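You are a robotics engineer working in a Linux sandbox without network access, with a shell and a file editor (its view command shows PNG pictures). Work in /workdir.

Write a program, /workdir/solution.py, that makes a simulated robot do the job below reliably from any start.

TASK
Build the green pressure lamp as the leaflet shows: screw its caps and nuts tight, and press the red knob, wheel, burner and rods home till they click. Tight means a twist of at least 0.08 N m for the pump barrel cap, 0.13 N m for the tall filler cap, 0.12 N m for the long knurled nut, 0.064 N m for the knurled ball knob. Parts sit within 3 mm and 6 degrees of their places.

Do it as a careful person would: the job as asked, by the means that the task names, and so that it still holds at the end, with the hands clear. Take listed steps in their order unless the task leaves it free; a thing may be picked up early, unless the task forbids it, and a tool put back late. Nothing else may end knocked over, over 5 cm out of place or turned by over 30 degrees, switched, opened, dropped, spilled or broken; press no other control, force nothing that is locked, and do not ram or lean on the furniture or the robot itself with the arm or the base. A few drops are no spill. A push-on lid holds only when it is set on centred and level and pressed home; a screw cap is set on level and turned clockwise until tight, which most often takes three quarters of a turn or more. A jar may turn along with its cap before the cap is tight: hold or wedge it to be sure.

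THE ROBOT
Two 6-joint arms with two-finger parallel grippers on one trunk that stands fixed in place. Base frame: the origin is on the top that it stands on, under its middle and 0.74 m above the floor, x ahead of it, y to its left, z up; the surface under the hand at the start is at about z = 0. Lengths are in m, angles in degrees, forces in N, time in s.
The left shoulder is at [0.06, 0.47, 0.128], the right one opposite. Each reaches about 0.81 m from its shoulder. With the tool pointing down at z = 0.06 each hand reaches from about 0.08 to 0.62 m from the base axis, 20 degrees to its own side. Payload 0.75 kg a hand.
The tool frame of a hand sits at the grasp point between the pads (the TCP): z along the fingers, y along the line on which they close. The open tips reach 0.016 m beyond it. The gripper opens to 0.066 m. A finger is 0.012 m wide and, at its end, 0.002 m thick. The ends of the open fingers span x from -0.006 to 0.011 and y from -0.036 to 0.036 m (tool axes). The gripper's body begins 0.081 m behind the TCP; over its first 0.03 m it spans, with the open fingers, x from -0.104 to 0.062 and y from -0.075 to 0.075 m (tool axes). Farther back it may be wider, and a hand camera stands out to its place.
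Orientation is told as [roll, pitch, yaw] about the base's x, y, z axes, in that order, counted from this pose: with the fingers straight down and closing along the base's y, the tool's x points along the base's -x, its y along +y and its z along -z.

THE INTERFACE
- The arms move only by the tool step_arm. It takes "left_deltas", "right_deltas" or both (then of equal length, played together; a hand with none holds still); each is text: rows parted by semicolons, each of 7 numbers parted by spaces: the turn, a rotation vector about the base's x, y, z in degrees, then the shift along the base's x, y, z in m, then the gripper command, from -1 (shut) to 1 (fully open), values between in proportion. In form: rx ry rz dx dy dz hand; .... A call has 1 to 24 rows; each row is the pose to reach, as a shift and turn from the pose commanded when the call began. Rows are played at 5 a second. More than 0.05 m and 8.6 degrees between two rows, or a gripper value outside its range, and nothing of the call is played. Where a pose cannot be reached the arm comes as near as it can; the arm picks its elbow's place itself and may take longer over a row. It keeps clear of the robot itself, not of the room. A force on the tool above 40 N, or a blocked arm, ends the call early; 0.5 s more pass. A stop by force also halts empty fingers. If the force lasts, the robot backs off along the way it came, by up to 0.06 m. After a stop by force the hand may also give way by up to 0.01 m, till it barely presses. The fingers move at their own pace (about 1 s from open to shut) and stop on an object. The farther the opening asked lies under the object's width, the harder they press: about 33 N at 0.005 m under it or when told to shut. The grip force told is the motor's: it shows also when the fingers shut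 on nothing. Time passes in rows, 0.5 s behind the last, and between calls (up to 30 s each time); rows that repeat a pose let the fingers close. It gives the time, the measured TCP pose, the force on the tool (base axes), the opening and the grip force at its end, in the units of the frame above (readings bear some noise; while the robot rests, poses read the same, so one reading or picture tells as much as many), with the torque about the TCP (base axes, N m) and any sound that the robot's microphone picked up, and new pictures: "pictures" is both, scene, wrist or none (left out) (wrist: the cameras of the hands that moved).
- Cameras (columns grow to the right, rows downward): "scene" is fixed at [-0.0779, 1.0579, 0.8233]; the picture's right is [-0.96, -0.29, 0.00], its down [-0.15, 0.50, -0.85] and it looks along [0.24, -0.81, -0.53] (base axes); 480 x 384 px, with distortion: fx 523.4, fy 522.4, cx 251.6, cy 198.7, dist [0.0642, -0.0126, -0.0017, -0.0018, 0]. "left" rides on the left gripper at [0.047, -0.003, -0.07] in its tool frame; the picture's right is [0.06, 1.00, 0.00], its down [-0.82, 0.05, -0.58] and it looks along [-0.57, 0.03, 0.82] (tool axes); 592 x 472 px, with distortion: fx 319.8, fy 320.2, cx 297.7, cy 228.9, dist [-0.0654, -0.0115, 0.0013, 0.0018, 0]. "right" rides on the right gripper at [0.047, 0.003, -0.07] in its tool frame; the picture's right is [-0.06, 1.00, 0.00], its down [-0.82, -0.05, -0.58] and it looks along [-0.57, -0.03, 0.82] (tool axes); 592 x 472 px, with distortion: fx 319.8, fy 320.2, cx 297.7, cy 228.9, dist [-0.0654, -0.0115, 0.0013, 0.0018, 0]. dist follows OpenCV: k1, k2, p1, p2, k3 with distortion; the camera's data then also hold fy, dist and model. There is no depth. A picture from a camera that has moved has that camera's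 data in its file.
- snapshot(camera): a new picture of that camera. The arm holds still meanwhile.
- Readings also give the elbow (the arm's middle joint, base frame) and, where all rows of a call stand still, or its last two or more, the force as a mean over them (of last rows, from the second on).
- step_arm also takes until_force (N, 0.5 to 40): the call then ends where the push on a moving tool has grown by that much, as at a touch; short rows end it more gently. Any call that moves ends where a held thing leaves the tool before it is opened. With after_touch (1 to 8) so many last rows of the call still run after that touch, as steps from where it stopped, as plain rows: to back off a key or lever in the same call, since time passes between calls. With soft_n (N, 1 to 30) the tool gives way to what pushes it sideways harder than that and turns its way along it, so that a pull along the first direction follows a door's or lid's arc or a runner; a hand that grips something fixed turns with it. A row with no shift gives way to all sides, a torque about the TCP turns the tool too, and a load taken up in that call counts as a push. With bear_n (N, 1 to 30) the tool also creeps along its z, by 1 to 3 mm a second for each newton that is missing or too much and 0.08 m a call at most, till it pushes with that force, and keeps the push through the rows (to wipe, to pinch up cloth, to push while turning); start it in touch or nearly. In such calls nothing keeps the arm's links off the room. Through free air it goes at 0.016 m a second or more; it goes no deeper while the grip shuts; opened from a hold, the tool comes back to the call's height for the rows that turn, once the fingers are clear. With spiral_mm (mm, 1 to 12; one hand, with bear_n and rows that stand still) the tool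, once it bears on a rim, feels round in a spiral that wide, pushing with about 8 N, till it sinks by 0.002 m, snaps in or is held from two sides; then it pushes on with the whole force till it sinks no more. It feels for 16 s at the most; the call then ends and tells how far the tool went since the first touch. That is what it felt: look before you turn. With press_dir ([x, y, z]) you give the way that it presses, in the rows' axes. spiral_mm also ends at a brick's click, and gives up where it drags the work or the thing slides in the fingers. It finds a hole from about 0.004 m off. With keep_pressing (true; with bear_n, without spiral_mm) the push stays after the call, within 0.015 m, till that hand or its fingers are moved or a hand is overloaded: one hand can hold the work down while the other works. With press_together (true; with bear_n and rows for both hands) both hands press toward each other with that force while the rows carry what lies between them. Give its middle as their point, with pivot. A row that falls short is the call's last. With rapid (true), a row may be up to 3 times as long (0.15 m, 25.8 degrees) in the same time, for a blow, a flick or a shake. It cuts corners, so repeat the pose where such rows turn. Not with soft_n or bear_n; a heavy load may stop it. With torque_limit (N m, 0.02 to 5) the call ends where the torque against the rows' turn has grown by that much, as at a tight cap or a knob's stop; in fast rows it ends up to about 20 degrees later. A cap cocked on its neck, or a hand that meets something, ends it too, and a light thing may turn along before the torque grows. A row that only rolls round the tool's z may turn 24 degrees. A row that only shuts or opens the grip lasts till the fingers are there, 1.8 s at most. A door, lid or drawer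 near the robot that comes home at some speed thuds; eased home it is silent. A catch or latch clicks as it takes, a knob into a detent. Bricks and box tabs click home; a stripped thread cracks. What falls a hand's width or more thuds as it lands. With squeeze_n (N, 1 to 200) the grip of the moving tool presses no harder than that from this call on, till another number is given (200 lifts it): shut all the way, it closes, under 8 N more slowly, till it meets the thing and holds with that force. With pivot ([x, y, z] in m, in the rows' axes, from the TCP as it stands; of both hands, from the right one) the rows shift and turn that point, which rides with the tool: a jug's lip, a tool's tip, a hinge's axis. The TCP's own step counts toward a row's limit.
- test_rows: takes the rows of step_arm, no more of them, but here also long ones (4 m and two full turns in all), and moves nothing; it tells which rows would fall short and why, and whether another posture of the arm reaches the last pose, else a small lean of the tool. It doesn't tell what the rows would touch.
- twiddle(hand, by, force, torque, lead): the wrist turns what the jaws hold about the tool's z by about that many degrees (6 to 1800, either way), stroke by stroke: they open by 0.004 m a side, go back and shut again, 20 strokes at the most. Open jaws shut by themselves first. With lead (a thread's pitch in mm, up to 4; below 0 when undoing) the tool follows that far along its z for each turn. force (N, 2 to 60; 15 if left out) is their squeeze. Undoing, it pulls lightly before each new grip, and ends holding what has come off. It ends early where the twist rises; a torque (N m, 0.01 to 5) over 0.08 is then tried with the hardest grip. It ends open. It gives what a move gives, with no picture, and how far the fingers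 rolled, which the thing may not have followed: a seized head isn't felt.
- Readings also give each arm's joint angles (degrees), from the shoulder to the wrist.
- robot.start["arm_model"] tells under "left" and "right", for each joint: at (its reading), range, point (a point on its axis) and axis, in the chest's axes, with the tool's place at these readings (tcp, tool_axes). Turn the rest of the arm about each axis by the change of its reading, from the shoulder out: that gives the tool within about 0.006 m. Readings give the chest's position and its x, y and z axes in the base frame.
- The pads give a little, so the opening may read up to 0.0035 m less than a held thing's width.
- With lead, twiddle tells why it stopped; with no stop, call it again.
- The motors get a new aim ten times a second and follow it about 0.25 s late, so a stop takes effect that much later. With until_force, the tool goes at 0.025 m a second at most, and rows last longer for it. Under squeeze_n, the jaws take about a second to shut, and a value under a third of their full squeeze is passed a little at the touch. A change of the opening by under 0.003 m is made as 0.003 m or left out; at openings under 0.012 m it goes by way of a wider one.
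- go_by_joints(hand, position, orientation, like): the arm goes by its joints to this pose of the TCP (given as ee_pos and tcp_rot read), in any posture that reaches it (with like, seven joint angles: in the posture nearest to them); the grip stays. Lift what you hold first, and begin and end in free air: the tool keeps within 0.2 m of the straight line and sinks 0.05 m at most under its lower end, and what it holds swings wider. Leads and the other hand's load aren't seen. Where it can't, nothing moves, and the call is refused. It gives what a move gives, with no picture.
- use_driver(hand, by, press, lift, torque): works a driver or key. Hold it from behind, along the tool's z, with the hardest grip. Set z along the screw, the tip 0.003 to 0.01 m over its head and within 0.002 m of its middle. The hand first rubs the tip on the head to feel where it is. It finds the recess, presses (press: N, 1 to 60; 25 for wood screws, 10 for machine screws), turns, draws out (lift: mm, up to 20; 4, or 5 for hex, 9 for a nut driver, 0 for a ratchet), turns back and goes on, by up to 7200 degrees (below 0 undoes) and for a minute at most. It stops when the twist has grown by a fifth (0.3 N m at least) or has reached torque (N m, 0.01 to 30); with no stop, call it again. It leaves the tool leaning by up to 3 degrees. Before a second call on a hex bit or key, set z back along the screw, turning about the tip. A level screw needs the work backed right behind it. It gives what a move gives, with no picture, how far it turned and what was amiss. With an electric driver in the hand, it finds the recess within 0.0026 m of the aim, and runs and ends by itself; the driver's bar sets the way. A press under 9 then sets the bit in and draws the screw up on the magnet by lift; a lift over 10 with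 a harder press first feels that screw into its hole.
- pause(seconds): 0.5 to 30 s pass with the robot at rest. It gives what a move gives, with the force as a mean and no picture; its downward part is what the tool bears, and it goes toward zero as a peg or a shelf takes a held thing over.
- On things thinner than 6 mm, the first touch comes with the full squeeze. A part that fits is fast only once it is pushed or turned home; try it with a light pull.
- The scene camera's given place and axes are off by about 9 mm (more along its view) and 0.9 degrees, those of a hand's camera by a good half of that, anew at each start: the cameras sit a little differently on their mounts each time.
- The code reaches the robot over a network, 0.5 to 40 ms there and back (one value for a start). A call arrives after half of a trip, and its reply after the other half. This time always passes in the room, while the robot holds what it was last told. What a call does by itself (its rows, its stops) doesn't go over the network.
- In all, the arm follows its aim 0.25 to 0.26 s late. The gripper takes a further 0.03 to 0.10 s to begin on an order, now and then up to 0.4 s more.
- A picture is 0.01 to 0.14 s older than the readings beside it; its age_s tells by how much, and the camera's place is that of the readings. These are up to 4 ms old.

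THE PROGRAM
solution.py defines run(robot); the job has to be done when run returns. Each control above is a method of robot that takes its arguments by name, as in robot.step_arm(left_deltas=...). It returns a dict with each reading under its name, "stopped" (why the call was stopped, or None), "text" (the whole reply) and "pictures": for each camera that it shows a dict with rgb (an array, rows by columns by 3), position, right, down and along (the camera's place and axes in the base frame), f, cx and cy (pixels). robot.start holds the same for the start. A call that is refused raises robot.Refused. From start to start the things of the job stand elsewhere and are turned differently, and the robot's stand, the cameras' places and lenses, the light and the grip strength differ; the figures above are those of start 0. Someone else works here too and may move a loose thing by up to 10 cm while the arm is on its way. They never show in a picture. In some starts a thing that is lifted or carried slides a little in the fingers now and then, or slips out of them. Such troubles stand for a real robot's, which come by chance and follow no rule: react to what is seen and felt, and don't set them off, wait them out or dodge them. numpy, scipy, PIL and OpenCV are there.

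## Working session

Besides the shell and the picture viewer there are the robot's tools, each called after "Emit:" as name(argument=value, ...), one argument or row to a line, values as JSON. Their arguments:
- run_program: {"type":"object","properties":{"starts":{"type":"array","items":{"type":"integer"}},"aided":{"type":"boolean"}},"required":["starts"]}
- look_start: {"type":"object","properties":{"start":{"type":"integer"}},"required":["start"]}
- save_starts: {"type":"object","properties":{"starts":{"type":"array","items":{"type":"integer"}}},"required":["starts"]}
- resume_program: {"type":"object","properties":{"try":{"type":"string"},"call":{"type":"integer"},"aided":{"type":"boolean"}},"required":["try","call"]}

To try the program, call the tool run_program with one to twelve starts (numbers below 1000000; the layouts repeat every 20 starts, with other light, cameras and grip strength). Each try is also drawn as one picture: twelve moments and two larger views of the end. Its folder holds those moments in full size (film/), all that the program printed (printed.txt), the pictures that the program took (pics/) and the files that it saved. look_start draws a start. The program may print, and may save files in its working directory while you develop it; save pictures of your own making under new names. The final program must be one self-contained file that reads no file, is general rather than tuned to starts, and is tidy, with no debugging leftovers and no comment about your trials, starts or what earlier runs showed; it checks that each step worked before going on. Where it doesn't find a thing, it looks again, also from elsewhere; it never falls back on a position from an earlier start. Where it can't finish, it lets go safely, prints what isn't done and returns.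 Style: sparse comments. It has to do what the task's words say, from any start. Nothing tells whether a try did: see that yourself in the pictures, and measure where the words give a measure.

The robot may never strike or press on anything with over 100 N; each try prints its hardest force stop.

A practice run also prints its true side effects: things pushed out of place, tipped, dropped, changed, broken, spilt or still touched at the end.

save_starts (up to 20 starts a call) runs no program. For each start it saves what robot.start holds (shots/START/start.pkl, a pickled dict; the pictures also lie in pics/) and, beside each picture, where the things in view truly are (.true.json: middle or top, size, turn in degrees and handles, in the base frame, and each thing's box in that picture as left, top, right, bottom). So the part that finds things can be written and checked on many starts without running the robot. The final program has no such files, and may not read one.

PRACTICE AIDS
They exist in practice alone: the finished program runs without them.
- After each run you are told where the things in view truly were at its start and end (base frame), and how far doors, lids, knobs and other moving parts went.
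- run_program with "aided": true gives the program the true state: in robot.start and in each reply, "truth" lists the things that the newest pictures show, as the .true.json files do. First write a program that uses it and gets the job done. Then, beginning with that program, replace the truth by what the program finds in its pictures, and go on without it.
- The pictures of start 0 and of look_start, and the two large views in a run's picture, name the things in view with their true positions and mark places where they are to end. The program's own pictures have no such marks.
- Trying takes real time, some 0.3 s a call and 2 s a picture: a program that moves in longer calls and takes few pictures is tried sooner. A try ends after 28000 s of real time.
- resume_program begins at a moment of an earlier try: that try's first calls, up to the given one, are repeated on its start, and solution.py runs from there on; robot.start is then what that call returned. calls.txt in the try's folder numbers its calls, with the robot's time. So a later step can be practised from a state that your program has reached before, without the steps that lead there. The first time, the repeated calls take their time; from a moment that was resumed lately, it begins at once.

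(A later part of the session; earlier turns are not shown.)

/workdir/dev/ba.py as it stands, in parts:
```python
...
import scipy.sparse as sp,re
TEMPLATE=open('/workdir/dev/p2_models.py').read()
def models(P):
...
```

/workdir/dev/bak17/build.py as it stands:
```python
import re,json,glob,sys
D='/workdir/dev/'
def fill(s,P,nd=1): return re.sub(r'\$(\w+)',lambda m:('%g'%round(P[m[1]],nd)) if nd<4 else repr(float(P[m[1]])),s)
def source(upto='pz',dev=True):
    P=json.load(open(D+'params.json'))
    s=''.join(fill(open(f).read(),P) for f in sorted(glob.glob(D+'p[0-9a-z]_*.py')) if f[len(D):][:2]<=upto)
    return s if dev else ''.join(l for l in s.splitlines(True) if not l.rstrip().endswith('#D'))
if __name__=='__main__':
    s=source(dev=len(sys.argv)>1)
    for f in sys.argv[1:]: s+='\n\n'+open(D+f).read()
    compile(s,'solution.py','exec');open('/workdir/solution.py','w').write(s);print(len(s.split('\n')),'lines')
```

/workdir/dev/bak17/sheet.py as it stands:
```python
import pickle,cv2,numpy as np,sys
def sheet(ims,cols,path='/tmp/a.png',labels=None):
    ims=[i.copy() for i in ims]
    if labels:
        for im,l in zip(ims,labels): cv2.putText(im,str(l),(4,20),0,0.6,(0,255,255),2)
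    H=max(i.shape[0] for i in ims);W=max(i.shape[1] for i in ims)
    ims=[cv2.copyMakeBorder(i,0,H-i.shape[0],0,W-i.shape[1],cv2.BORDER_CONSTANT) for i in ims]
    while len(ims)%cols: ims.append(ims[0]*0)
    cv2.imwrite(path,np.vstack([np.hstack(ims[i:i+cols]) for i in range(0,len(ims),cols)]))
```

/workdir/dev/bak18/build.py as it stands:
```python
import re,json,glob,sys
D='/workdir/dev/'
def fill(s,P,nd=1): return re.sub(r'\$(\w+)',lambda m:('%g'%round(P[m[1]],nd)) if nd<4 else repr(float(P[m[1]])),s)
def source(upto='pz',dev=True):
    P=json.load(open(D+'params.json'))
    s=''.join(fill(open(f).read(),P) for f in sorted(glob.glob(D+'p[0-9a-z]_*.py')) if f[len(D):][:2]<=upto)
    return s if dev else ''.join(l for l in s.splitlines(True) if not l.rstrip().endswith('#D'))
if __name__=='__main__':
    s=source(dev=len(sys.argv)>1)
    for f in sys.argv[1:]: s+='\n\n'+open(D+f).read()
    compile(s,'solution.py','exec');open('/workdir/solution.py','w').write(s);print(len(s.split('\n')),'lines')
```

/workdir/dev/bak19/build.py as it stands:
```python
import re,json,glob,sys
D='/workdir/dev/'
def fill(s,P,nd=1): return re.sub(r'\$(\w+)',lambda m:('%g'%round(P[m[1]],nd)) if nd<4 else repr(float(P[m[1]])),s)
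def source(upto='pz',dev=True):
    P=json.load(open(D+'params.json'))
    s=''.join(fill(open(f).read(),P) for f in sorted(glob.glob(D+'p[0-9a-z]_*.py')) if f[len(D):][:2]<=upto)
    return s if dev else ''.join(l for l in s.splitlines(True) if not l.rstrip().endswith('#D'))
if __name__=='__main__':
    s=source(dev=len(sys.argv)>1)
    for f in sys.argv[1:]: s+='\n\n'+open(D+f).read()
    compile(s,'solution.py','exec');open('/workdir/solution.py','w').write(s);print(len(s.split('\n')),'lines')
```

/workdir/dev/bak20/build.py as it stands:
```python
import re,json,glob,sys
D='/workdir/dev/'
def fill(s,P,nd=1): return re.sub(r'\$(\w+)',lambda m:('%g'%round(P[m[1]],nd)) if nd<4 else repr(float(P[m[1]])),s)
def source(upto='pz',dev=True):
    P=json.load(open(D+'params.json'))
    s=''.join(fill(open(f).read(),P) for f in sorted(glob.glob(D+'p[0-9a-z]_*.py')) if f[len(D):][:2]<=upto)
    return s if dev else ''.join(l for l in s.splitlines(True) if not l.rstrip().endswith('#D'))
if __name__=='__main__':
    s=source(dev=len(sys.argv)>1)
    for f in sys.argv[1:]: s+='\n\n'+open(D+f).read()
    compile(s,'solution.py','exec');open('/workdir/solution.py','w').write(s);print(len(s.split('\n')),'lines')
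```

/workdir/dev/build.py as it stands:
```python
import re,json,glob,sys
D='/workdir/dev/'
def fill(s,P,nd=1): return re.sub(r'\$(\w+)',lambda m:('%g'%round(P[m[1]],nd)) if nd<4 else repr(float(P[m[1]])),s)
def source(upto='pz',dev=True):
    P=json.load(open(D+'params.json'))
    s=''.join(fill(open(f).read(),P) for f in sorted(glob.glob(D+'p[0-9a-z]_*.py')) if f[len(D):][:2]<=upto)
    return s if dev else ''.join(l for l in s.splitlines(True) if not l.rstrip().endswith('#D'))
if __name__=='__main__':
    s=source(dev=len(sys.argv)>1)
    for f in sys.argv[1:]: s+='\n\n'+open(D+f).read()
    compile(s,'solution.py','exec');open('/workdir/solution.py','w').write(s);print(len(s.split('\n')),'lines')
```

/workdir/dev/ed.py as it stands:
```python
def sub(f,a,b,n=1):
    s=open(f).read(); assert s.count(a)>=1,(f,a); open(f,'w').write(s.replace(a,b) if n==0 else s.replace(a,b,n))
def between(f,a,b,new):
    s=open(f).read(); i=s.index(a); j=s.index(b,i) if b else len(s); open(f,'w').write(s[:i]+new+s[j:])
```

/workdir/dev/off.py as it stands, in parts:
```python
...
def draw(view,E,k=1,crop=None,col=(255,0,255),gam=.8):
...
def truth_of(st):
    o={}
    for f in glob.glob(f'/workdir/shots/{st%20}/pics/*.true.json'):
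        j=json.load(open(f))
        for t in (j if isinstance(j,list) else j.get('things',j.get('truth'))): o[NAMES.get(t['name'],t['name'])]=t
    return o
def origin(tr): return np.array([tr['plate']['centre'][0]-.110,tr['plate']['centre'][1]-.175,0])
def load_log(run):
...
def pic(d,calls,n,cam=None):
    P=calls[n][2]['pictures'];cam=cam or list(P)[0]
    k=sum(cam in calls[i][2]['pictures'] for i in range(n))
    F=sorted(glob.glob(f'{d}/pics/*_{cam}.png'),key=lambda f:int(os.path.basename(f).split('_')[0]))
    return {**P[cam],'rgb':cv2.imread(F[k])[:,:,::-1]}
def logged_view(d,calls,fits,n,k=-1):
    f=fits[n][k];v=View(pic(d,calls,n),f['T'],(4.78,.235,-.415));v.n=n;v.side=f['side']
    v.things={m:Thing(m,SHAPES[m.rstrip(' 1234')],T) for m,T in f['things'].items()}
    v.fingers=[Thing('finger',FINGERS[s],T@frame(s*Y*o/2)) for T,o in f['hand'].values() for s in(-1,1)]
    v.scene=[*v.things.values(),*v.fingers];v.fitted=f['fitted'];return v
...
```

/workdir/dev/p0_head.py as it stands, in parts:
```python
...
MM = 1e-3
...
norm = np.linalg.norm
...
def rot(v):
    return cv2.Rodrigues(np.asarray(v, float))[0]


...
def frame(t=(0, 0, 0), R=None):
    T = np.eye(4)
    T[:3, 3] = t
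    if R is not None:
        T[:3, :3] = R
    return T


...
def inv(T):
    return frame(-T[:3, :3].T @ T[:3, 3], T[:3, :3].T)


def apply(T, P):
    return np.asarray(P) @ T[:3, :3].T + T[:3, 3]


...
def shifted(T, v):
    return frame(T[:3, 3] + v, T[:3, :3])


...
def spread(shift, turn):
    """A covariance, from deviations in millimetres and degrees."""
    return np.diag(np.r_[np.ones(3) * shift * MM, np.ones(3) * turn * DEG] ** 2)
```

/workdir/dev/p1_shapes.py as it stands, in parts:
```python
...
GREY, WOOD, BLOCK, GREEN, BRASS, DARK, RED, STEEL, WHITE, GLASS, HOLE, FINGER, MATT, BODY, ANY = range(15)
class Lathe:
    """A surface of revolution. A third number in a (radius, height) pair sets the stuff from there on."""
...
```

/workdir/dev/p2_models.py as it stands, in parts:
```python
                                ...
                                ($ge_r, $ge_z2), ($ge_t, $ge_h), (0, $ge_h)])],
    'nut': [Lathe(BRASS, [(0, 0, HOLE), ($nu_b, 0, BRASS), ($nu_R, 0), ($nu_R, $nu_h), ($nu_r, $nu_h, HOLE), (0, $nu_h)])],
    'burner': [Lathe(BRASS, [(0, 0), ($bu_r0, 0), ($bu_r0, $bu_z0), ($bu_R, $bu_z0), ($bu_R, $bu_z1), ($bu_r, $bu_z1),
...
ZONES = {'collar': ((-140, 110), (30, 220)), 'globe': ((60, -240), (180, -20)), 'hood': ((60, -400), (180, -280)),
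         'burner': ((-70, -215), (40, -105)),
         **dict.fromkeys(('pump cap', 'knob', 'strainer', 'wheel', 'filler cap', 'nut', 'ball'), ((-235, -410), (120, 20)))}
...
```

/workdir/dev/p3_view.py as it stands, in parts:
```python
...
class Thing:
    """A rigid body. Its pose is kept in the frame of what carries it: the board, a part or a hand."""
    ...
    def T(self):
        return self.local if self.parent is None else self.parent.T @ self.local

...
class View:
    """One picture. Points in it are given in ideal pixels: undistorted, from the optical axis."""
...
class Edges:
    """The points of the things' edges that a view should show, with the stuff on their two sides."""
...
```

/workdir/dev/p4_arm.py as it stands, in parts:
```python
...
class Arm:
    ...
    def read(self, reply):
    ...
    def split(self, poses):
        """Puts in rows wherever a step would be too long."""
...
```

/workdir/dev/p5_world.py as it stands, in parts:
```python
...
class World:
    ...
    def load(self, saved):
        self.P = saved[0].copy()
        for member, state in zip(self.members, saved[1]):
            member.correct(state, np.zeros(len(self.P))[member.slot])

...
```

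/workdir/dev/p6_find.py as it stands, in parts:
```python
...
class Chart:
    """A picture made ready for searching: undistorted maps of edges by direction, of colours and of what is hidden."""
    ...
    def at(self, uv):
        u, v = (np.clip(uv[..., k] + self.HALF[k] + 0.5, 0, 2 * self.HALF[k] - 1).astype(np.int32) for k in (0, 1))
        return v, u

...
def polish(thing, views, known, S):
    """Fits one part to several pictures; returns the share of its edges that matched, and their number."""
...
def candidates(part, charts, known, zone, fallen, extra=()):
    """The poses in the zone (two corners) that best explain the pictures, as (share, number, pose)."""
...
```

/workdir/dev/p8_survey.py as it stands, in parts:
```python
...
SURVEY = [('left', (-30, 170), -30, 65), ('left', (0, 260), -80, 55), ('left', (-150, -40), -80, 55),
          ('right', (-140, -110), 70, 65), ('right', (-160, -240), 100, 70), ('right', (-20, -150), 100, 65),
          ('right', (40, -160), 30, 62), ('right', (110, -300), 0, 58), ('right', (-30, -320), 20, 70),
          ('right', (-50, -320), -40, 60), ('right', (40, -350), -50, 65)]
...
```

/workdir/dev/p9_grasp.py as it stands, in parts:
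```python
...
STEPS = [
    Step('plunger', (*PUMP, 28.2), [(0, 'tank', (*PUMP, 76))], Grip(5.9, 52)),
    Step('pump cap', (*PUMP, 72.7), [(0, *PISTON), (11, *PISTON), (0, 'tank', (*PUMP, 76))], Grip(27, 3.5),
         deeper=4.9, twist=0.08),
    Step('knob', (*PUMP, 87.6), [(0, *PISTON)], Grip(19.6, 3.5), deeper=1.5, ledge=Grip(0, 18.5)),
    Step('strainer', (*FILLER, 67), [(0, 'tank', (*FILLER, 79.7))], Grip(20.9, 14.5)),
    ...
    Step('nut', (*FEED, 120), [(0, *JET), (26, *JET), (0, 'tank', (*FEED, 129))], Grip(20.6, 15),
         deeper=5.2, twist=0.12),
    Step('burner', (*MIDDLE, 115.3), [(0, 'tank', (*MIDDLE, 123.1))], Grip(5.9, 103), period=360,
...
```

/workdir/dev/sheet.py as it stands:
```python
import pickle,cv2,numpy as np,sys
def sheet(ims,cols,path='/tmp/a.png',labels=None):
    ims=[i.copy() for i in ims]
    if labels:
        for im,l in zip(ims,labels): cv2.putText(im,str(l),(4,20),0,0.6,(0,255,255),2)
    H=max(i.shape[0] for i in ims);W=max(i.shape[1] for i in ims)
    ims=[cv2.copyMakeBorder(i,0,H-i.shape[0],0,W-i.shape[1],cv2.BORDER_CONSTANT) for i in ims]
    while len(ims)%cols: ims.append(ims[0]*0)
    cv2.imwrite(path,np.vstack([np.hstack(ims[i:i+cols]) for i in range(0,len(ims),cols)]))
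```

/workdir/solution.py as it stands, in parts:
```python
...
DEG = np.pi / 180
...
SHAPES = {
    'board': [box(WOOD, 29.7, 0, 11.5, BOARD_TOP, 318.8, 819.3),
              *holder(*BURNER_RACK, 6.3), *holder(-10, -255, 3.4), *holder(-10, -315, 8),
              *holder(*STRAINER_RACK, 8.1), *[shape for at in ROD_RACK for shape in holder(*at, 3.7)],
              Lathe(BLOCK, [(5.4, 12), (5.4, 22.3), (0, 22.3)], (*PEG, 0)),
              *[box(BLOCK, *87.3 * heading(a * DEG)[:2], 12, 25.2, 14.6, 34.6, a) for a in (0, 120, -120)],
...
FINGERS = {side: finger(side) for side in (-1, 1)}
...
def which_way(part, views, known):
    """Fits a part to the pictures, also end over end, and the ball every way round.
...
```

```bash
cd /workdir/dev; python - <<'E'
import json
p=json.load(open('params.json'));print({k:v for k,v in p.items() if k.startswith(('pc','fc','rk','wh'))})
E
cat > /tmp/mk.py <<'E'
from off import *
import re
data={'nut':[],'pump cap':[],'filler cap':[]}
for dd in sorted(glob.glob('/workdir/runs/02[01]_start*')):
    run=dd.split('/')[-1]; d,calls,fits=load_log(run)
    txt=open(dd+'/out.txt').read()
    for name in data:
        m=re.findall(r'(\d+)/\d+\s+stroke True',txt.split('STEP '+name+'\n')[1].split('STEP')[0])
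        if not m: continue
        n=int(m[-1]); 
        item=[]
        for k in (n-1,n):
            f=fits[k][-1]; item.append((pic(d,calls,k),f))
        data[name].append((run,item))
pickle.dump(data,open('/tmp/caps.pkl','wb')); print({k:len(v) for k,v in data.items()})
E
OMP_NUM_THREADS=1 PYTHONPATH=$PYTHONPATH:. python /tmp/mk.py
cat > /tmp/v.py <<'E'
from off import *
data=pickle.load(open('/tmp/caps.pkl','rb'))
def mk(p,f):
    v=View(p,f['T'],(4.78,.235,-.415)); v.things={m:Thing(m,SHAPES[m.rstrip(' 1234')],T) for m,T in f['things'].items() if norm(T[:2,3])<.12}
    v.hands=[Thing('finger',FINGERS[s],T@frame(s*Y*o/2)) for T,o in f['hand'].values() for s in(-1,1)]; return v
name=sys.argv[1]; step=[s for s in STEPS if s.name==name][0]
V=[[mk(*x) for x in item] for run,item in data[name]]
S0=SHAPES[name][0]; R=S0.r.max()/MM; H=S0.z.max()/MM
for dr,dh in ((0,0),(.4,1.5),(.7,1.5),(1,1.5),(1.3,2)):
    prof=[(r/MM,z/MM,s) for r,z,s in zip(S0.r,S0.z,S0.stuff)]
    k=[i for i,p in enumerate(prof) if abs(p[0]-R)<1e-6 and abs(p[1]-H)<1e-6][0]
    if dr: prof[k:k+1]=[(R,H-dh,BRASS),(R-dr,H,BRASS)]
    th=Thing(name,[Lathe(BRASS,prof)]); out=[]
    for views in V:
        tank=views[1].things['tank'].T; seat=tank@shifted(step.place.local,-step.deeper*Z); row=[]
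        known=[t for n,t in views[1].things.items() if n!=name]
        for h in (0,2.5):
            g=th.at(shifted(seat,h*MM*Z)); sh,c=polish(g,views,known,spread([.7,.7,1.5],[1,1,.01]))
            row+=[(inv(seat)@g.T)[2,3]/MM,sh]
        out.append(row)
    out=np.array(out); print(name,dr,dh,'z0 %.2f+-%.2f share %.3f | z2.5 %.2f+-%.2f max %.1f share %.3f'%(out[:,0].mean(),out[:,0].std(),out[:,1].mean(),out[:,2].mean(),out[:,2].std(),out[:,2].max(),out[:,3].mean()),flush=True)
E
(for n in nut "pump cap"; do OMP_NUM_THREADS=1 PYTHONPATH=$PYTHONPATH:. python /tmp/v.py "$n"; done) > /tmp/o1 & OMP_NUM_THREADS=1 PYTHONPATH=$PYTHONPATH:. python /tmp/v.py "filler cap" > /tmp/o2; wait; cat /tmp/o1 /tmp/o2
```

```text
{'fc_R': 14.49, 'fc_h': 21.15, 'pc_R': 13.5, 'pc_h': 14.12, 'pc_r': 3.5, 'rk_R': 9.79, 'rk_h': 14.53, 'wh_R': 14.14, 'wh_h': 12.79}
{'nut': 24, 'pump cap': 24, 'filler cap': 24}
nut 0 0 z0 -0.11+-0.39 share 0.521 | z2.5 0.41+-0.53 max 2.4 share 0.519
nut 0.4 1.5 z0 0.26+-0.48 share 0.520 | z2.5 0.62+-0.29 max 1.4 share 0.511
nut 0.7 1.5 z0 0.47+-0.15 share 0.541 | z2.5 0.56+-0.13 max 0.8 share 0.541
nut 1 1.5 z0 0.57+-0.13 share 0.585 | z2.5 0.62+-0.13 max 0.9 share 0.584
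nut 1.3 2 z0 0.84+-0.26 share 0.556 | z2.5 0.95+-0.33 max 1.7 share 0.555
pump cap 0 0 z0 0.07+-0.23 share 0.541 | z2.5 0.15+-0.23 max 0.6 share 0.541
pump cap 0.4 1.5 z0 1.05+-0.53 share 0.505 | z2.5 1.29+-0.57 max 2.6 share 0.505
pump cap 0.7 1.5 z0 2.80+-0.39 share 0.521 | z2.5 2.94+-0.31 max 3.3 share 0.522
pump cap 1 1.5 z0 3.71+-0.46 share 0.530 | z2.5 3.89+-0.27 max 4.4 share 0.537
pump cap 1.3 2 z0 2.25+-1.78 share 0.435 | z2.5 4.39+-0.78 max 5.2 share 0.500
filler cap 0 0 z0 0.01+-0.32 share 0.526 | z2.5 0.12+-0.37 max 1.2 share 0.524
filler cap 0.4 1.5 z0 0.98+-0.61 share 0.486 | z2.5 1.19+-0.63 max 2.7 share 0.488
filler cap 0.7 1.5 z0 2.67+-0.72 share 0.512 | z2.5 2.95+-0.43 max 3.9 share 0.520
filler cap 1 1.5 z0 2.82+-1.48 share 0.515 | z2.5 3.73+-0.73 max 4.6 share 0.539
filler cap 1.3 2 z0 1.95+-1.78 share 0.436 | z2.5 3.01+-1.79 max 5.2 share 0.471
```

```bash
cd /workdir/dev; grep -h -o '"name": "long knurled nut"[^}]*}' /workdir/shots/0/pics/*.true.json | head -1 | cut -c1-300; cat > /tmp/v.py <<'E'
from off import *
import re,collections
def model(dr,dh,h=30,both=True):
    return Thing('nut',[Lathe(BRASS,[(0,0,HOLE),(6,0,BRASS),*([(10.3-dr,0),(10.3,dh)] if dr and both else [(10.3,0)]),*([(10.3,h-dh),(10.3-dr,h)] if dr else [(10.3,h)]),(3.3,h,HOLE),(0,h)])])
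M={'old':model(0,0),'1/1.5':model(1,1.5),'1/1.5top':model(1,1.5,both=False),'.9/1.2':model(.9,1.2),'1/2.5':model(1,2.5)}
R=collections.defaultdict(lambda:collections.defaultdict(list))
for dd in sorted(glob.glob('/workdir/runs/021_start*'))[int(sys.argv[1])::2]:
    run=dd.split('/')[-1]; d,calls,fits=load_log(run)
    txt=open(dd+'/out.txt').read().split('STEP nut\n')[1].split('STEP')[0]
    obs=[int(n) for n in re.findall(r'(\d+)/\d+\s+observe nut True',txt)]
    ins=[int(n) for n in re.findall(r'(\d+)/\d+\s+inspect nut \[0.[3-9]',txt)]
    for kind,n in [('o',n) for n in obs[::2]]+[('i',n) for n in ins]:
        ks=(n-1,n) if kind=='o' else (n,)
        if any(k not in fits for k in ks): continue
        views=[logged_view(d,calls,fits,k) for k in ks]
        for v in views: v.hands=v.fingers
        if 'nut' not in views[-1].things: continue
        T=views[-1].things['nut'].T; known=[t for m,t in views[-1].things.items() if m!='nut']
        cat='inspect' if kind=='i' else 'seated' if T[2,3]<.133 and T[2,3]>.12 else 'held'
        for key,th in M.items():
            g=th.at(T); sh,c=polish(g,views,known,spread(1.5,2))
            R[cat][key].append((sh,(inv(T)@g.T)[2,3]/MM,norm((inv(T)@g.T)[:2,3])/MM))
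for cat in R:
    for key in M:
        a=np.array(R[cat][key]); print(cat,key,len(a),'share %.3f dz %.2f+-%.2f aside %.2f'%(a[:,0].mean(),a[:,1].mean(),a[:,1].std(),a[:,2].mean()))
E
OMP_NUM_THREADS=1 PYTHONPATH=$PYTHONPATH:. python /tmp/v.py 0 > /tmp/o1 & OMP_NUM_THREADS=1 PYTHONPATH=$PYTHONPATH:. python /tmp/v.py 1 > /tmp/o2; wait; cat /tmp/o1 /tmp/o2
```

```text
"name": "long knurled nut", "centre": [0.154, -0.115, 0.011], "size": [0.021, 0.021, 0.03], "yaw": -84.0, "tilt": 90, "foot_top_z": [0.0, 0.021]}
held old 34 share 0.553 dz 0.07+-0.37 aside 0.16
held 1/1.5 34 share 0.618 dz 0.21+-0.77 aside 0.81
held 1/1.5top 34 share 0.628 dz 0.30+-0.62 aside 0.19
held .9/1.2 34 share 0.633 dz 0.17+-0.69 aside 0.69
held 1/2.5 34 share 0.598 dz 0.21+-0.81 aside 1.02
seated old 42 share 0.514 dz -0.37+-0.73 aside 0.41
seated 1/1.5 42 share 0.582 dz -0.26+-1.07 aside 0.39
seated 1/1.5top 42 share 0.575 dz -0.09+-1.06 aside 0.29
seated .9/1.2 42 share 0.575 dz -0.39+-1.08 aside 0.35
seated 1/2.5 42 share 0.578 dz -0.25+-1.07 aside 0.57
inspect old 14 share 0.637 dz 0.13+-0.80 aside 1.14
inspect 1/1.5 14 share 0.675 dz -0.81+-0.69 aside 1.05
inspect 1/1.5top 14 share 0.690 dz 0.17+-0.49 aside 1.01
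inspect .9/1.2 14 share 0.684 dz -0.75+-0.52 aside 1.00
inspect 1/2.5 14 share 0.663 dz -0.80+-0.78 aside 1.08
held old 37 share 0.549 dz -0.07+-0.20 aside 0.14
held 1/1.5 37 share 0.616 dz -0.08+-1.08 aside 0.72
held 1/1.5top 37 share 0.629 dz 0.19+-0.70 aside 0.32
held .9/1.2 37 share 0.625 dz -0.13+-0.90 aside 0.61
held 1/2.5 37 share 0.607 dz -0.07+-1.23 aside 0.89
seated old 37 share 0.523 dz -0.22+-0.60 aside 0.47
seated 1/1.5 37 share 0.579 dz 0.14+-0.41 aside 0.49
seated 1/1.5top 37 share 0.571 dz 0.34+-0.35 aside 0.34
seated .9/1.2 37 share 0.574 dz 0.02+-0.38 aside 0.46
seated 1/2.5 37 share 0.575 dz 0.11+-0.43 aside 0.65
inspect old 23 share 0.556 dz -0.04+-0.88 aside 1.00
inspect 1/1.5 23 share 0.601 dz -0.09+-0.75 aside 0.67
inspect 1/1.5top 23 share 0.597 dz 0.19+-0.61 aside 0.73
inspect .9/1.2 23 share 0.601 dz -0.09+-0.64 aside 0.57
inspect 1/2.5 23 share 0.595 dz -0.12+-0.84 aside 0.78
```

```bash
cd /workdir/dev; R=021 /tmp/seg 152 nut | grep -E "plan|TROUBLE|>>|gate|down|inspect|at grasp|RESULT|find|gripped|swings" | cut -c1-190 | head -70; echo; R=021 /tmp/seg 145 nut | grep -E "plan|TROUBLE|>>|inspect|at grasp|RESULT|find|watch" | cut -c1-190 | head -20; echo;  R=021 /tmp/seg 157 nut | grep -E "plan|TROUBLE|>>|inspect|at grasp|RESULT|find" | cut -c1-190 | head -20
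```

```text
868/817   inspect nut [0.65 0.72] [88. 81.] [0.26 0.85] best 0.72 lead 0.59 (-143.6 -87.7 21.5|16.4 87.8 -16.6)
871/820   inspect nut [0.57 0.61] [155. 151.] [-0.15  0.8 ] best 0.61 lead 0.94 (-143.2 -88.2 22.0|16.3 88.0 -16.5)
871/820   plan nut right to tank (-27.0 0.0 120.0|0.0 0.0 0.0) cost 7.9 = 3.0 + 4.9 lean -80 turn 0>270 [ 51.  10. 129. 130.  46.  29.] total 7.9
887/837    at grasp (-0.0 0.9 3.7|-0.4 0.6 0.1)
888/838    gripped opening 19.1 [ 0.  -1.   5.2]
910/860    gate 0 (-25.4 -1.0 211.3|-0.2 0.3 -96.1) off [-0.1  -0.07  0.85]
912/861    down (-26.0 -1.0 206.9|-0.2 -0.1 -96.0) short -0.6 [-0.5 -0.8  1.7]
932/874    gate 1 (-26.1 -0.9 185.3|-0.3 0.2 -96.5) off [-0.86  0.02  0.85]
934/875    down (-25.3 -1.2 181.9|-0.2 -0.0 -96.9) short 0.5 [0.9 1.4 3.2]
950/886    gate 2 (-25.4 -0.5 143.4|0.2 0.2 -96.7) off [0.   0.13 2.12]
952/888    down (-26.4 -0.1 143.3|0.4 0.4 -96.5) short 11.1 [ 0.6  3.  10. ]
960/893    gate 2 (-25.7 -0.4 143.7|-0.3 -0.6 -96.5) off [-0.31  0.26  2.43]
963/896    down (-26.5 0.2 140.1|-0.7 0.0 -95.8) short 7.8 [-5.7 -2.9 10.6]
971/901    gate 2 (-25.1 -0.7 142.9|-1.7 -1.3 -95.9) off [ 0.24 -0.09  1.69]
974/904    down (-25.5 -0.9 138.5|-0.9 -0.4 -95.7) short 6.3 [-0.9  3.2 11.7]
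982/909    gate 2 (-25.9 0.3 143.7|-2.2 -1.7 -95.6) off [-0.5   0.91  2.46]
985/912    down (-26.0 1.5 140.9|-0.7 0.6 -94.0) short 8.7 [-6.9 -3.4  9.5]
993/917    gate 2 (-27.5 -0.3 143.8|-1.0 -0.3 -92.6) off [-2.13  0.35  2.53]
996/920    down (-26.7 -0.1 139.2|-0.9 0.0 -92.1) short 7.0 [-5.1 -3.5 10.4]
1004/925    gate 2 (-24.1 -0.3 143.4|-1.1 -1.1 -92.6) off [1.4  0.32 2.13]
1007/928    down (-25.7 -0.9 139.1|-0.7 -0.2 -92.2) short 6.9 [ 0.9  2.9 11. ]
1011/929 TROUBLE the nut does not go on 
1033/964   inspect nut [0.34 0.28] [ 97. 108.] [ 0.28 -0.24] best 0.34 lead 0.52 (-25.4 -0.4 141.2|0.6 0.4 -91.5)
1036/966   inspect nut [0.3  0.27] [199. 226.] [ 0.43 -0.43] best 0.30 lead 0.86 (-25.5 1.3 139.8|0.5 0.2 -91.5)
1036/966 TROUBLE the nut is not where it was 
1053/996   find nut 0.12 (-25.9 -0.8 132.2|0.3 0.5 -6.0) nut 0.12 (-26.0 -0.8 132.2|-0.2 0.6 -91.5) nut 0.12 (-25.9 -0.7 132.0|0.3 0.6 -6.0)
1056/1000   inspect nut [0.6  0.52] [ 92. 109.] [0.46 0.05] best 0.60 lead 0.41 (-26.1 0.5 131.1|-2.2 -0.7 -6.0)
1059/1003   inspect nut [0.57 0.48] [177. 196.] [ 0.7  -0.24] best 0.57 lead 0.94 (-25.7 -1.4 132.0|-2.8 -0.6 -6.0)
1076/1023    at grasp (-0.3 0.4 1.4|0.0 -0.2 0.2)
1078/1024    gripped opening 18.4 [ 0.  -0.7 -0.4]
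1089/1037    gripped opening 18.6 [-1.9 -1.4  0.8]
1101/1050    gripped opening 18.4 [2.  4.4 2.2]
1111/1061    gripped opening 18.4 [3.9 7.1 5.4]
1123/1074    gripped opening 19.3 [-2.5 -4.2 -0.6]
1134/1086    gripped opening 18.6 [2.2 8.2 4.7]
1144/1097    gripped opening 18.6 [-0.1  1.4 -0.2]
1156/1109    gripped opening 19.3 [-2.5 -4.3 -1.9]
1169/1129    gripped opening 18.9 [-0.8 -0.2  0.9]
1170/1134    >> step_arm stopped in row 10 (right hand): the torque grew by the amount asked; the commanded pose is now the measured one stopped in row 10 (right hand): the torque grew by th
1188/1148 RESULT nut True 336s (-26.8 -0.1 115.1|0.1 0.1 -0.1) []

904/856   inspect nut [0.58 0.64] [112. 101.] [-0.06  0.76] best 0.64 lead 0.82 (-194.4 -95.4 9.1|43.8 80.0 -45.4)
907/860   inspect nut [0.59 0.61] [176. 169.] [-0.2   0.93] best 0.61 lead 1.13 (-193.4 -96.5 10.1|43.7 80.0 -45.3)
907/860   plan nut right to tank (-27.0 0.0 120.0|0.0 0.0 0.0) cost 3.2 = 1.5 + 1.7 lean -50 turn 0>300 [45. 17. 94. 55. 63. 88.] total 3.2
907/860   watch 50 best 2.09 own 0.16 far 0.15 slope 14
923/875    at grasp (3.1 -1.4 0.5|0.1 0.2 0.3)
1004/933   watch 53 best 2.46 own 0.25 far 0.19 slope 14
1006/939 TROUBLE the right arm finds no clear way 
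1012/952   inspect nut [0.58 0.51] [ 89. 102.] [0.45 0.04] best 0.58 lead 0.41 (-23.7 9.7 130.9|-1.8 -1.9 -71.5)
1015/956   inspect nut [0.61 0.53] [167. 183.] [ 0.74 -0.28] best 0.61 lead 1.02 (-23.4 8.5 132.4|-1.0 -0.8 -71.5)
1015/956   watch 53 best 2.62 own 0.08 far 0.25 slope 14
1032/974    at grasp (0.1 -0.1 1.8|-0.7 -0.2 0.1)
1140/1098    >> step_arm stopped in row 5 (right hand): the torque grew by the amount asked; the commanded pose is now the measured one stopped in row 5 (right hand): the torque grew by the 
1158/1113 RESULT nut True 261s (-26.5 0.6 115.2|1.8 -0.0 -65.9) []

912/927   inspect nut [0.57 0.66] [113. 102.] [-0.24  0.87] best 0.66 lead 1.10 (-163.8 -249.8 9.9|34.4 83.9 -34.6)
916/936   inspect nut [0.59 0.65] [182. 173.] [-0.23  0.86] best 0.65 lead 1.10 (-163.0 -250.4 10.4|34.3 83.6 -34.6)
916/936   plan nut right to board (-80.0 -225.0 22.3|69.3 69.3 -69.3) cost 1.8 = 1.3 + 0.5 lean -90 turn 345>180 [ 51.  -5. 136.  -2.  47. -38.] total 4.7
930/955 TROUBLE the fingers do not get round the nut 
936/961   inspect nut [0.62 0.53] [102. 115.] [ 0.88 -0.31] best 0.62 lead 1.18 (-163.8 -250.0 9.9|100.0 -40.5 102.5)
939/966   inspect nut [0.63 0.56] [172. 180.] [ 0.89 -0.29] best 0.63 lead 1.18 (-163.5 -250.2 10.0|100.0 -40.5 102.5)
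939/966   plan nut right to board (-80.0 -255.0 22.3|-69.3 69.3 69.3) cost 4.4 = 3.5 + 0.9 lean -100 turn 0>180 [ 46.  -8. 141.   9.  39. 130.] total 50.2
954/984    at grasp (0.2 0.7 2.6|-0.4 -0.4 -0.0)
985/1010   plan nut right to board (-65.0 -240.0 22.3|-127.3 0.0 127.3) cost 1.4 = 0.8 + 0.6 lean 90 turn 180>0 [  52.   -5.  137.   -2.   47. -126.] total 5.3
1001/1029    at grasp (-1.7 -0.9 1.1|0.7 0.1 -0.2)
1032/1052   plan nut right to tank (-27.0 0.0 120.0|0.0 0.0 0.0) cost 4.9 = 2.0 + 2.9 lean 70 turn 180>105 [  46.   12.  115.   92.   48. -119.] total 4.9
1049/1071    at grasp (-1.0 1.0 3.0|-0.2 -0.5 -0.3)
1148/1154    at grasp (-0.0 -0.1 2.6|0.7 0.1 0.0)
1246/1274    >> step_arm stopped in row 4 (right hand): the torque grew by the amount asked; the commanded pose is now the measured one stopped in row 4 (right hand): the torque grew by the 
1321/1334 RESULT nut True 413s (-26.8 0.7 115.0|2.1 0.7 -76.4) []
```

```bash
cd /workdir/dev; cat > /tmp/v.py <<'E'
from off import *
import re
def model(dr,dh,h=30,both=True):
    return Thing('nut',[Lathe(BRASS,[(0,0,HOLE),(6,0,BRASS),*([(10.3-dr,0),(10.3,dh)] if dr and both else [(10.3,0)]),*([(10.3,h-dh),(10.3-dr,h)] if dr else [(10.3,h)]),(3.3,h,HOLE),(0,h)])])
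M={'top':model(1,1.5,both=False),'both':model(1,1.5)}
ims=[];lab=[]
for run,n in (('021_start152',868),('021_start152',871),('021_start145',904),('021_start157',912),('021_start152',948),('021_start152',947)):
    d,calls,fits=load_log(run)
    while n not in fits: n-=1
    v=logged_view(d,calls,fits,n); v.hands=v.fingers
    T=v.things['nut'].T; known=[t for m,t in v.things.items() if m!='nut']
    c=(apply(T,Z*.015),110)
    ims.append(draw(v,None,3,c));lab.append(n)
    for key,th in M.items():
        best=max(((polish(g,[v],known,spread(2,4))[0],i,g) for i,g in enumerate((th.at(T),th.at(T@frame(Z*.03,rot(X*np.pi)))))))
        ims.append(draw(v,Edges(v,[best[2]],[best[2],*known,*v.fingers],4),3,c));lab.append('%s %.2f'%(key,best[0]))
sheet(ims,6,labels=lab)
E
OMP_NUM_THREADS=1 PYTHONPATH=$PYTHONPATH:. python /tmp/v.py
```

```text
(no output)
```

View /tmp/a.png

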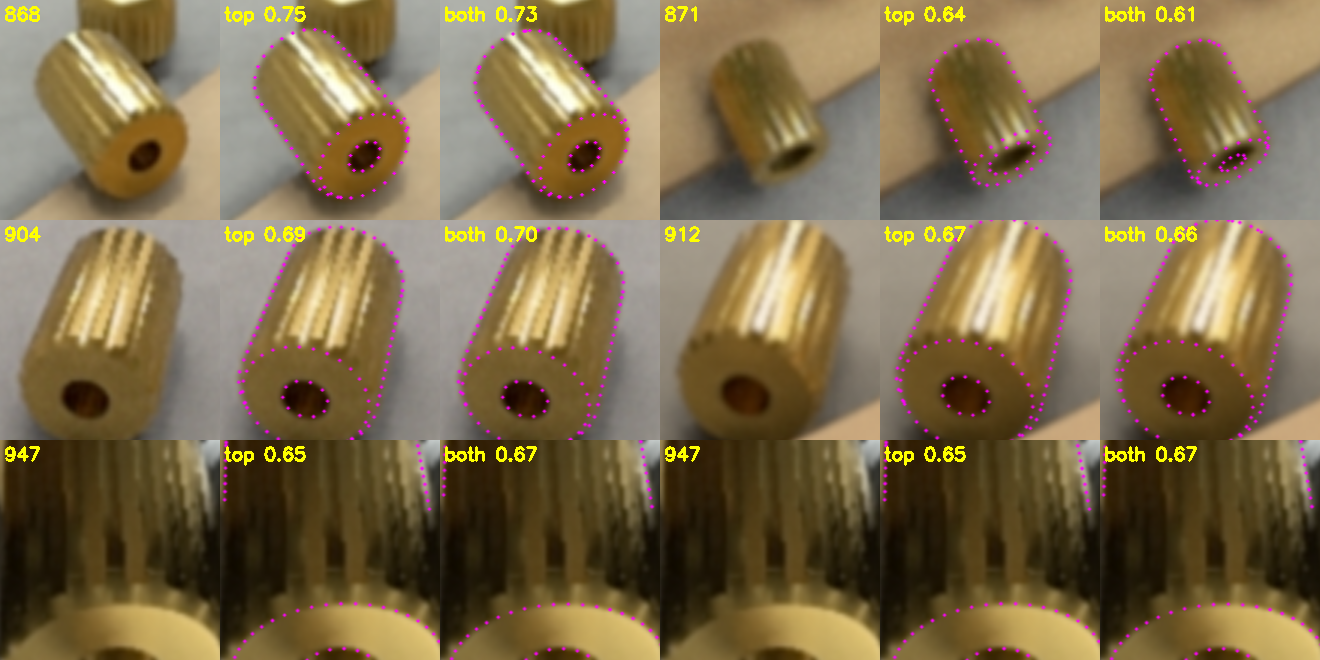

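```bash
cd /workdir/dev; cat > /tmp/e.py <<'E'
from ed import *
sub('p2_models.py',"""($nu_R, 0), ($nu_R, $nu_h), ($nu_r, $nu_h, HOLE), (0, $nu_h)])],""","""($nu_R, 0), ($nu_R, 28.5), (9.3, $nu_h), ($nu_r, $nu_h, HOLE),
                          (0, $nu_h)])],""")
sub('p9_grasp.py',"deeper=5.2, twist=0.12","deeper=4.8, twist=0.12")
E
PYTHONPATH=$PYTHONPATH:. python /tmp/e.py; cat > /tmp/v.py <<'E'
from off import *
import off,re
OLD=[Lathe(BRASS,[(0,0,HOLE),(6,0,BRASS),(10.3,0),(10.3,30),(3.3,30,HOLE),(0,30)])]
for dd in sorted(glob.glob('/workdir/runs/02[01]_start*'))[int(sys.argv[1])::2]:
    run=dd.split('/')[-1]; d,calls,fits=load_log(run); st=int(run.split('start')[1])
    txt=open(dd+'/out.txt').read()
    n1=int(re.search(r'(\d+)/\d+ SURVEY',txt)[1])
    ns=[n for n in fits if n<=n1][-13:]
    views=[logged_view(d,calls,fits,n) for n in ns]
    for v in views: v.hands=v.fingers
    known=[t for t in views[-1].things.values()]
    charts=[Chart(v,known) for v in views]; zone=ZONES['nut']; middle=np.r_[np.mean(zone,0)*MM,0]
    near=sorted(charts,key=lambda c:norm(c.view.T[:3,3]+.2*c.view.T[:3,2]-middle))[:9]
    tr=truth_of(st); c=np.array(tr['nut']['centre'])-origin(tr); s=run
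    for shapes in (OLD,SHAPES['nut']):
        th=Thing('nut',shapes); C=[(sh*n/(n+6),norm(apply(T,th.middle)-c)/MM) for sh,n,T in candidates(th,near,known,zone,False)]
        s+='  | true %.2f other %.2f'%(max([m for m,e in C if e<6],default=0),max([m for m,e in C if e>=6],default=0))
    print(s,flush=True)
E
OMP_NUM_THREADS=1 PYTHONPATH=$PYTHONPATH:. python /tmp/v.py 0 > /tmp/o1 2>&1 & OMP_NUM_THREADS=1 PYTHONPATH=$PYTHONPATH:. python /tmp/v.py 1 > /tmp/o2 2>&1; wait; cat /tmp/o1 /tmp/o2
```

```text
020_start111  | true 0.68 other 0.29  | true 0.70 other 0.30
020_start115  | true 0.64 other 0.36  | true 0.67 other 0.36
020_start119  | true 0.64 other 0.32  | true 0.63 other 0.31
020_start122  | true 0.60 other 0.35  | true 0.62 other 0.31
020_start124  | true 0.51 other 0.34  | true 0.54 other 0.35
020_start129  | true 0.56 other 0.34  | true 0.58 other 0.32
021_start140  | true 0.68 other 0.39  | true 0.71 other 0.32
021_start144  | true 0.56 other 0.36  | true 0.58 other 0.34
021_start146  | true 0.55 other 0.33  | true 0.59 other 0.31
021_start148  | true 0.61 other 0.30  | true 0.66 other 0.33
021_start150  | true 0.58 other 0.31  | true 0.62 other 0.32
021_start153  | true 0.59 other 0.28  | true 0.63 other 0.30
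020_start114  | true 0.61 other 0.34  | true 0.64 other 0.35
020_start118  | true 0.65 other 0.31  | true 0.68 other 0.34
020_start121  | true 0.61 other 0.30  | true 0.64 other 0.27
020_start123  | true 0.56 other 0.27  | true 0.58 other 0.31
020_start126  | true 0.55 other 0.31  | true 0.62 other 0.32
020_start136  | true 0.60 other 0.33  | true 0.61 other 0.33
021_start141  | true 0.64 other 0.28  | true 0.66 other 0.28
Traceback (most recent call last):
  File "/tmp/v.py", line 14, in <module>
    tr=truth_of(st); c=np.array(tr['nut']['centre'])-origin(tr); s=run
                                ~~^^^^^^^
KeyError: 'nut'
```

```bash
cd /workdir/dev; cat > /tmp/v.py <<'E'
from off import *
import off,re
L=[]
off.say=lambda *a:L.append(a)
for dd in sorted(glob.glob('/workdir/runs/02[01]_start*'))[int(sys.argv[1])::2]:
    run=dd.split('/')[-1]; d,calls,fits=load_log(run)
    txt=open(dd+'/out.txt').read().split('STEP nut\n')[1].split('STEP')[0].split('plan nut')[0].split('TROUBLE')[-1]
    ins=re.findall(r'(\d+)/\d+\s+inspect nut .* lead (\S+) \((\S+) (\S+) (\S+)\|(\S+) (\S+) (\S+)\)',txt)
    if not ins: continue
    views=[logged_view(d,calls,fits,int(i[0])) for i in ins]
    for v in views: v.hands=v.fingers
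    p=np.array(ins[-1][2:],float); T=frame(p[:3]*MM,rot(p[3:]*DEG))
    known=[t for m,t in views[-1].things.items() if m!='nut']; th=Thing('nut',SHAPES['nut'],T)
    T2,sh,ok=which_way(th,views,known)
    print(run,len(views),'old lead',ins[-1][1],'new',L[-1][5],'same end',T2[:3,2]@T[:3,2]>0,flush=True)
E
OMP_NUM_THREADS=1 PYTHONPATH=$PYTHONPATH:. python /tmp/v.py 0 > /tmp/o1 2>&1 & OMP_NUM_THREADS=1 PYTHONPATH=$PYTHONPATH:. python /tmp/v.py 1 > /tmp/o2 2>&1; wait; cat /tmp/o1 /tmp/o2; python build.py; grep -n "say(\|#D\|truly\|traceback" /workdir/solution.py; awk 'length>125' /workdir/solution.py | wc -l; grep -n "#" /workdir/solution.py
```

```text
020_start111 3 old lead 0.71 new best 0.69 lead 1.65 same end True
020_start115 3 old lead 1.42 new best 0.75 lead 2.38 same end True
020_start119 2 old lead 1.95 new best 0.70 lead 1.72 same end True
020_start122 2 old lead 1.18 new best 0.71 lead 1.17 same end True
020_start124 2 old lead 1.56 new best 0.66 lead 1.53 same end True
020_start129 2 old lead 1.36 new best 0.69 lead 1.46 same end True
021_start140 2 old lead 2.02 new best 0.72 lead 2.15 same end True
021_start144 2 old lead 1.32 new best 0.73 lead 1.41 same end True
021_start146 2 old lead 1.07 new best 0.68 lead 0.85 same end True
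021_start148 3 old lead 0.74 new best 0.72 lead 2.27 same end True
021_start150 3 old lead 2.16 new best 0.68 lead 3.07 same end True
021_start153 2 old lead 1.68 new best 0.68 lead 1.63 same end True
020_start114 2 old lead 0.82 new best 0.71 lead 1.20 same end True
020_start118 3 old lead 0.98 new best 0.71 lead 1.80 same end True
020_start121 2 old lead 0.79 new best 0.67 lead 0.79 same end True
020_start123 3 old lead 2.06 new best 0.67 lead 2.92 same end True
020_start126 2 old lead 0.93 new best 0.62 lead 0.93 same end True
020_start136 3 old lead 0.76 new best 0.62 lead 1.33 same end True
021_start141 2 old lead 0.69 new best 0.66 lead 0.70 same end True
021_start145 2 old lead 1.13 new best 0.69 lead 1.29 same end True
021_start147 3 old lead 0.98 new best 0.70 lead 1.31 same end True
021_start149 2 old lead 1.36 new best 0.66 lead 1.47 same end True
021_start152 2 old lead 0.94 new best 0.68 lead 1.01 same end True
021_start157 2 old lead 1.10 new best 0.68 lead 1.08 same end True
2336 lines
643:        """The readings at which the tool truly has the poses T."""
3
24:# ---------------------------------------------------------------- poses (4 x 4, metres and radians)
104:# ---------------------------------------------------------------- shapes (given in millimetres)
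222:# ---------------------------------------------------------------- the kit
223:# The board's frame: z = 0 on the table, the tank's seat at x = y = 0. A part's frame sits at its foot.
320:# ---------------------------------------------------------------- pictures
506:# ---------------------------------------------------------------- arms (in axes at the shoulder)
735:# ---------------------------------------------------------------- the filter
945:# ---------------------------------------------------------------- finding things
1150:# ---------------------------------------------------------------- planning
1405:# ---------------------------------------------------------------- looking round
1554:# ---------------------------------------------------------------- the leaflet (millimetres and degrees)
1690:# ---------------------------------------------------------------- choosing grasps
1858:# ---------------------------------------------------------------- handling
2053:# ---------------------------------------------------------------- pressing and screwing
2225:            # The tank creeps along with the cap; gripping a little to one side draws it back.
2237:# ---------------------------------------------------------------- the job
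2289:        # A rod that has clicked home on its way, in another rod's socket, changes places with that one.
```

```bash
cd /workdir; ls -la solution.py; wc -l solution.py; cd dev; cp ../solution.py /tmp/sol_before.py; python build.py; diff ../solution.py /tmp/sol_before.py && echo same; python -c "import ast;ast.parse(open('/workdir/solution.py').read())"; grep -n "say(\|#D\|truth\|open(" ../solution.py | head
```

```text
-rw-r--r-- 1 agent agent 115822 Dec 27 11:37 solution.py
2335 solution.py
2336 lines
same
```

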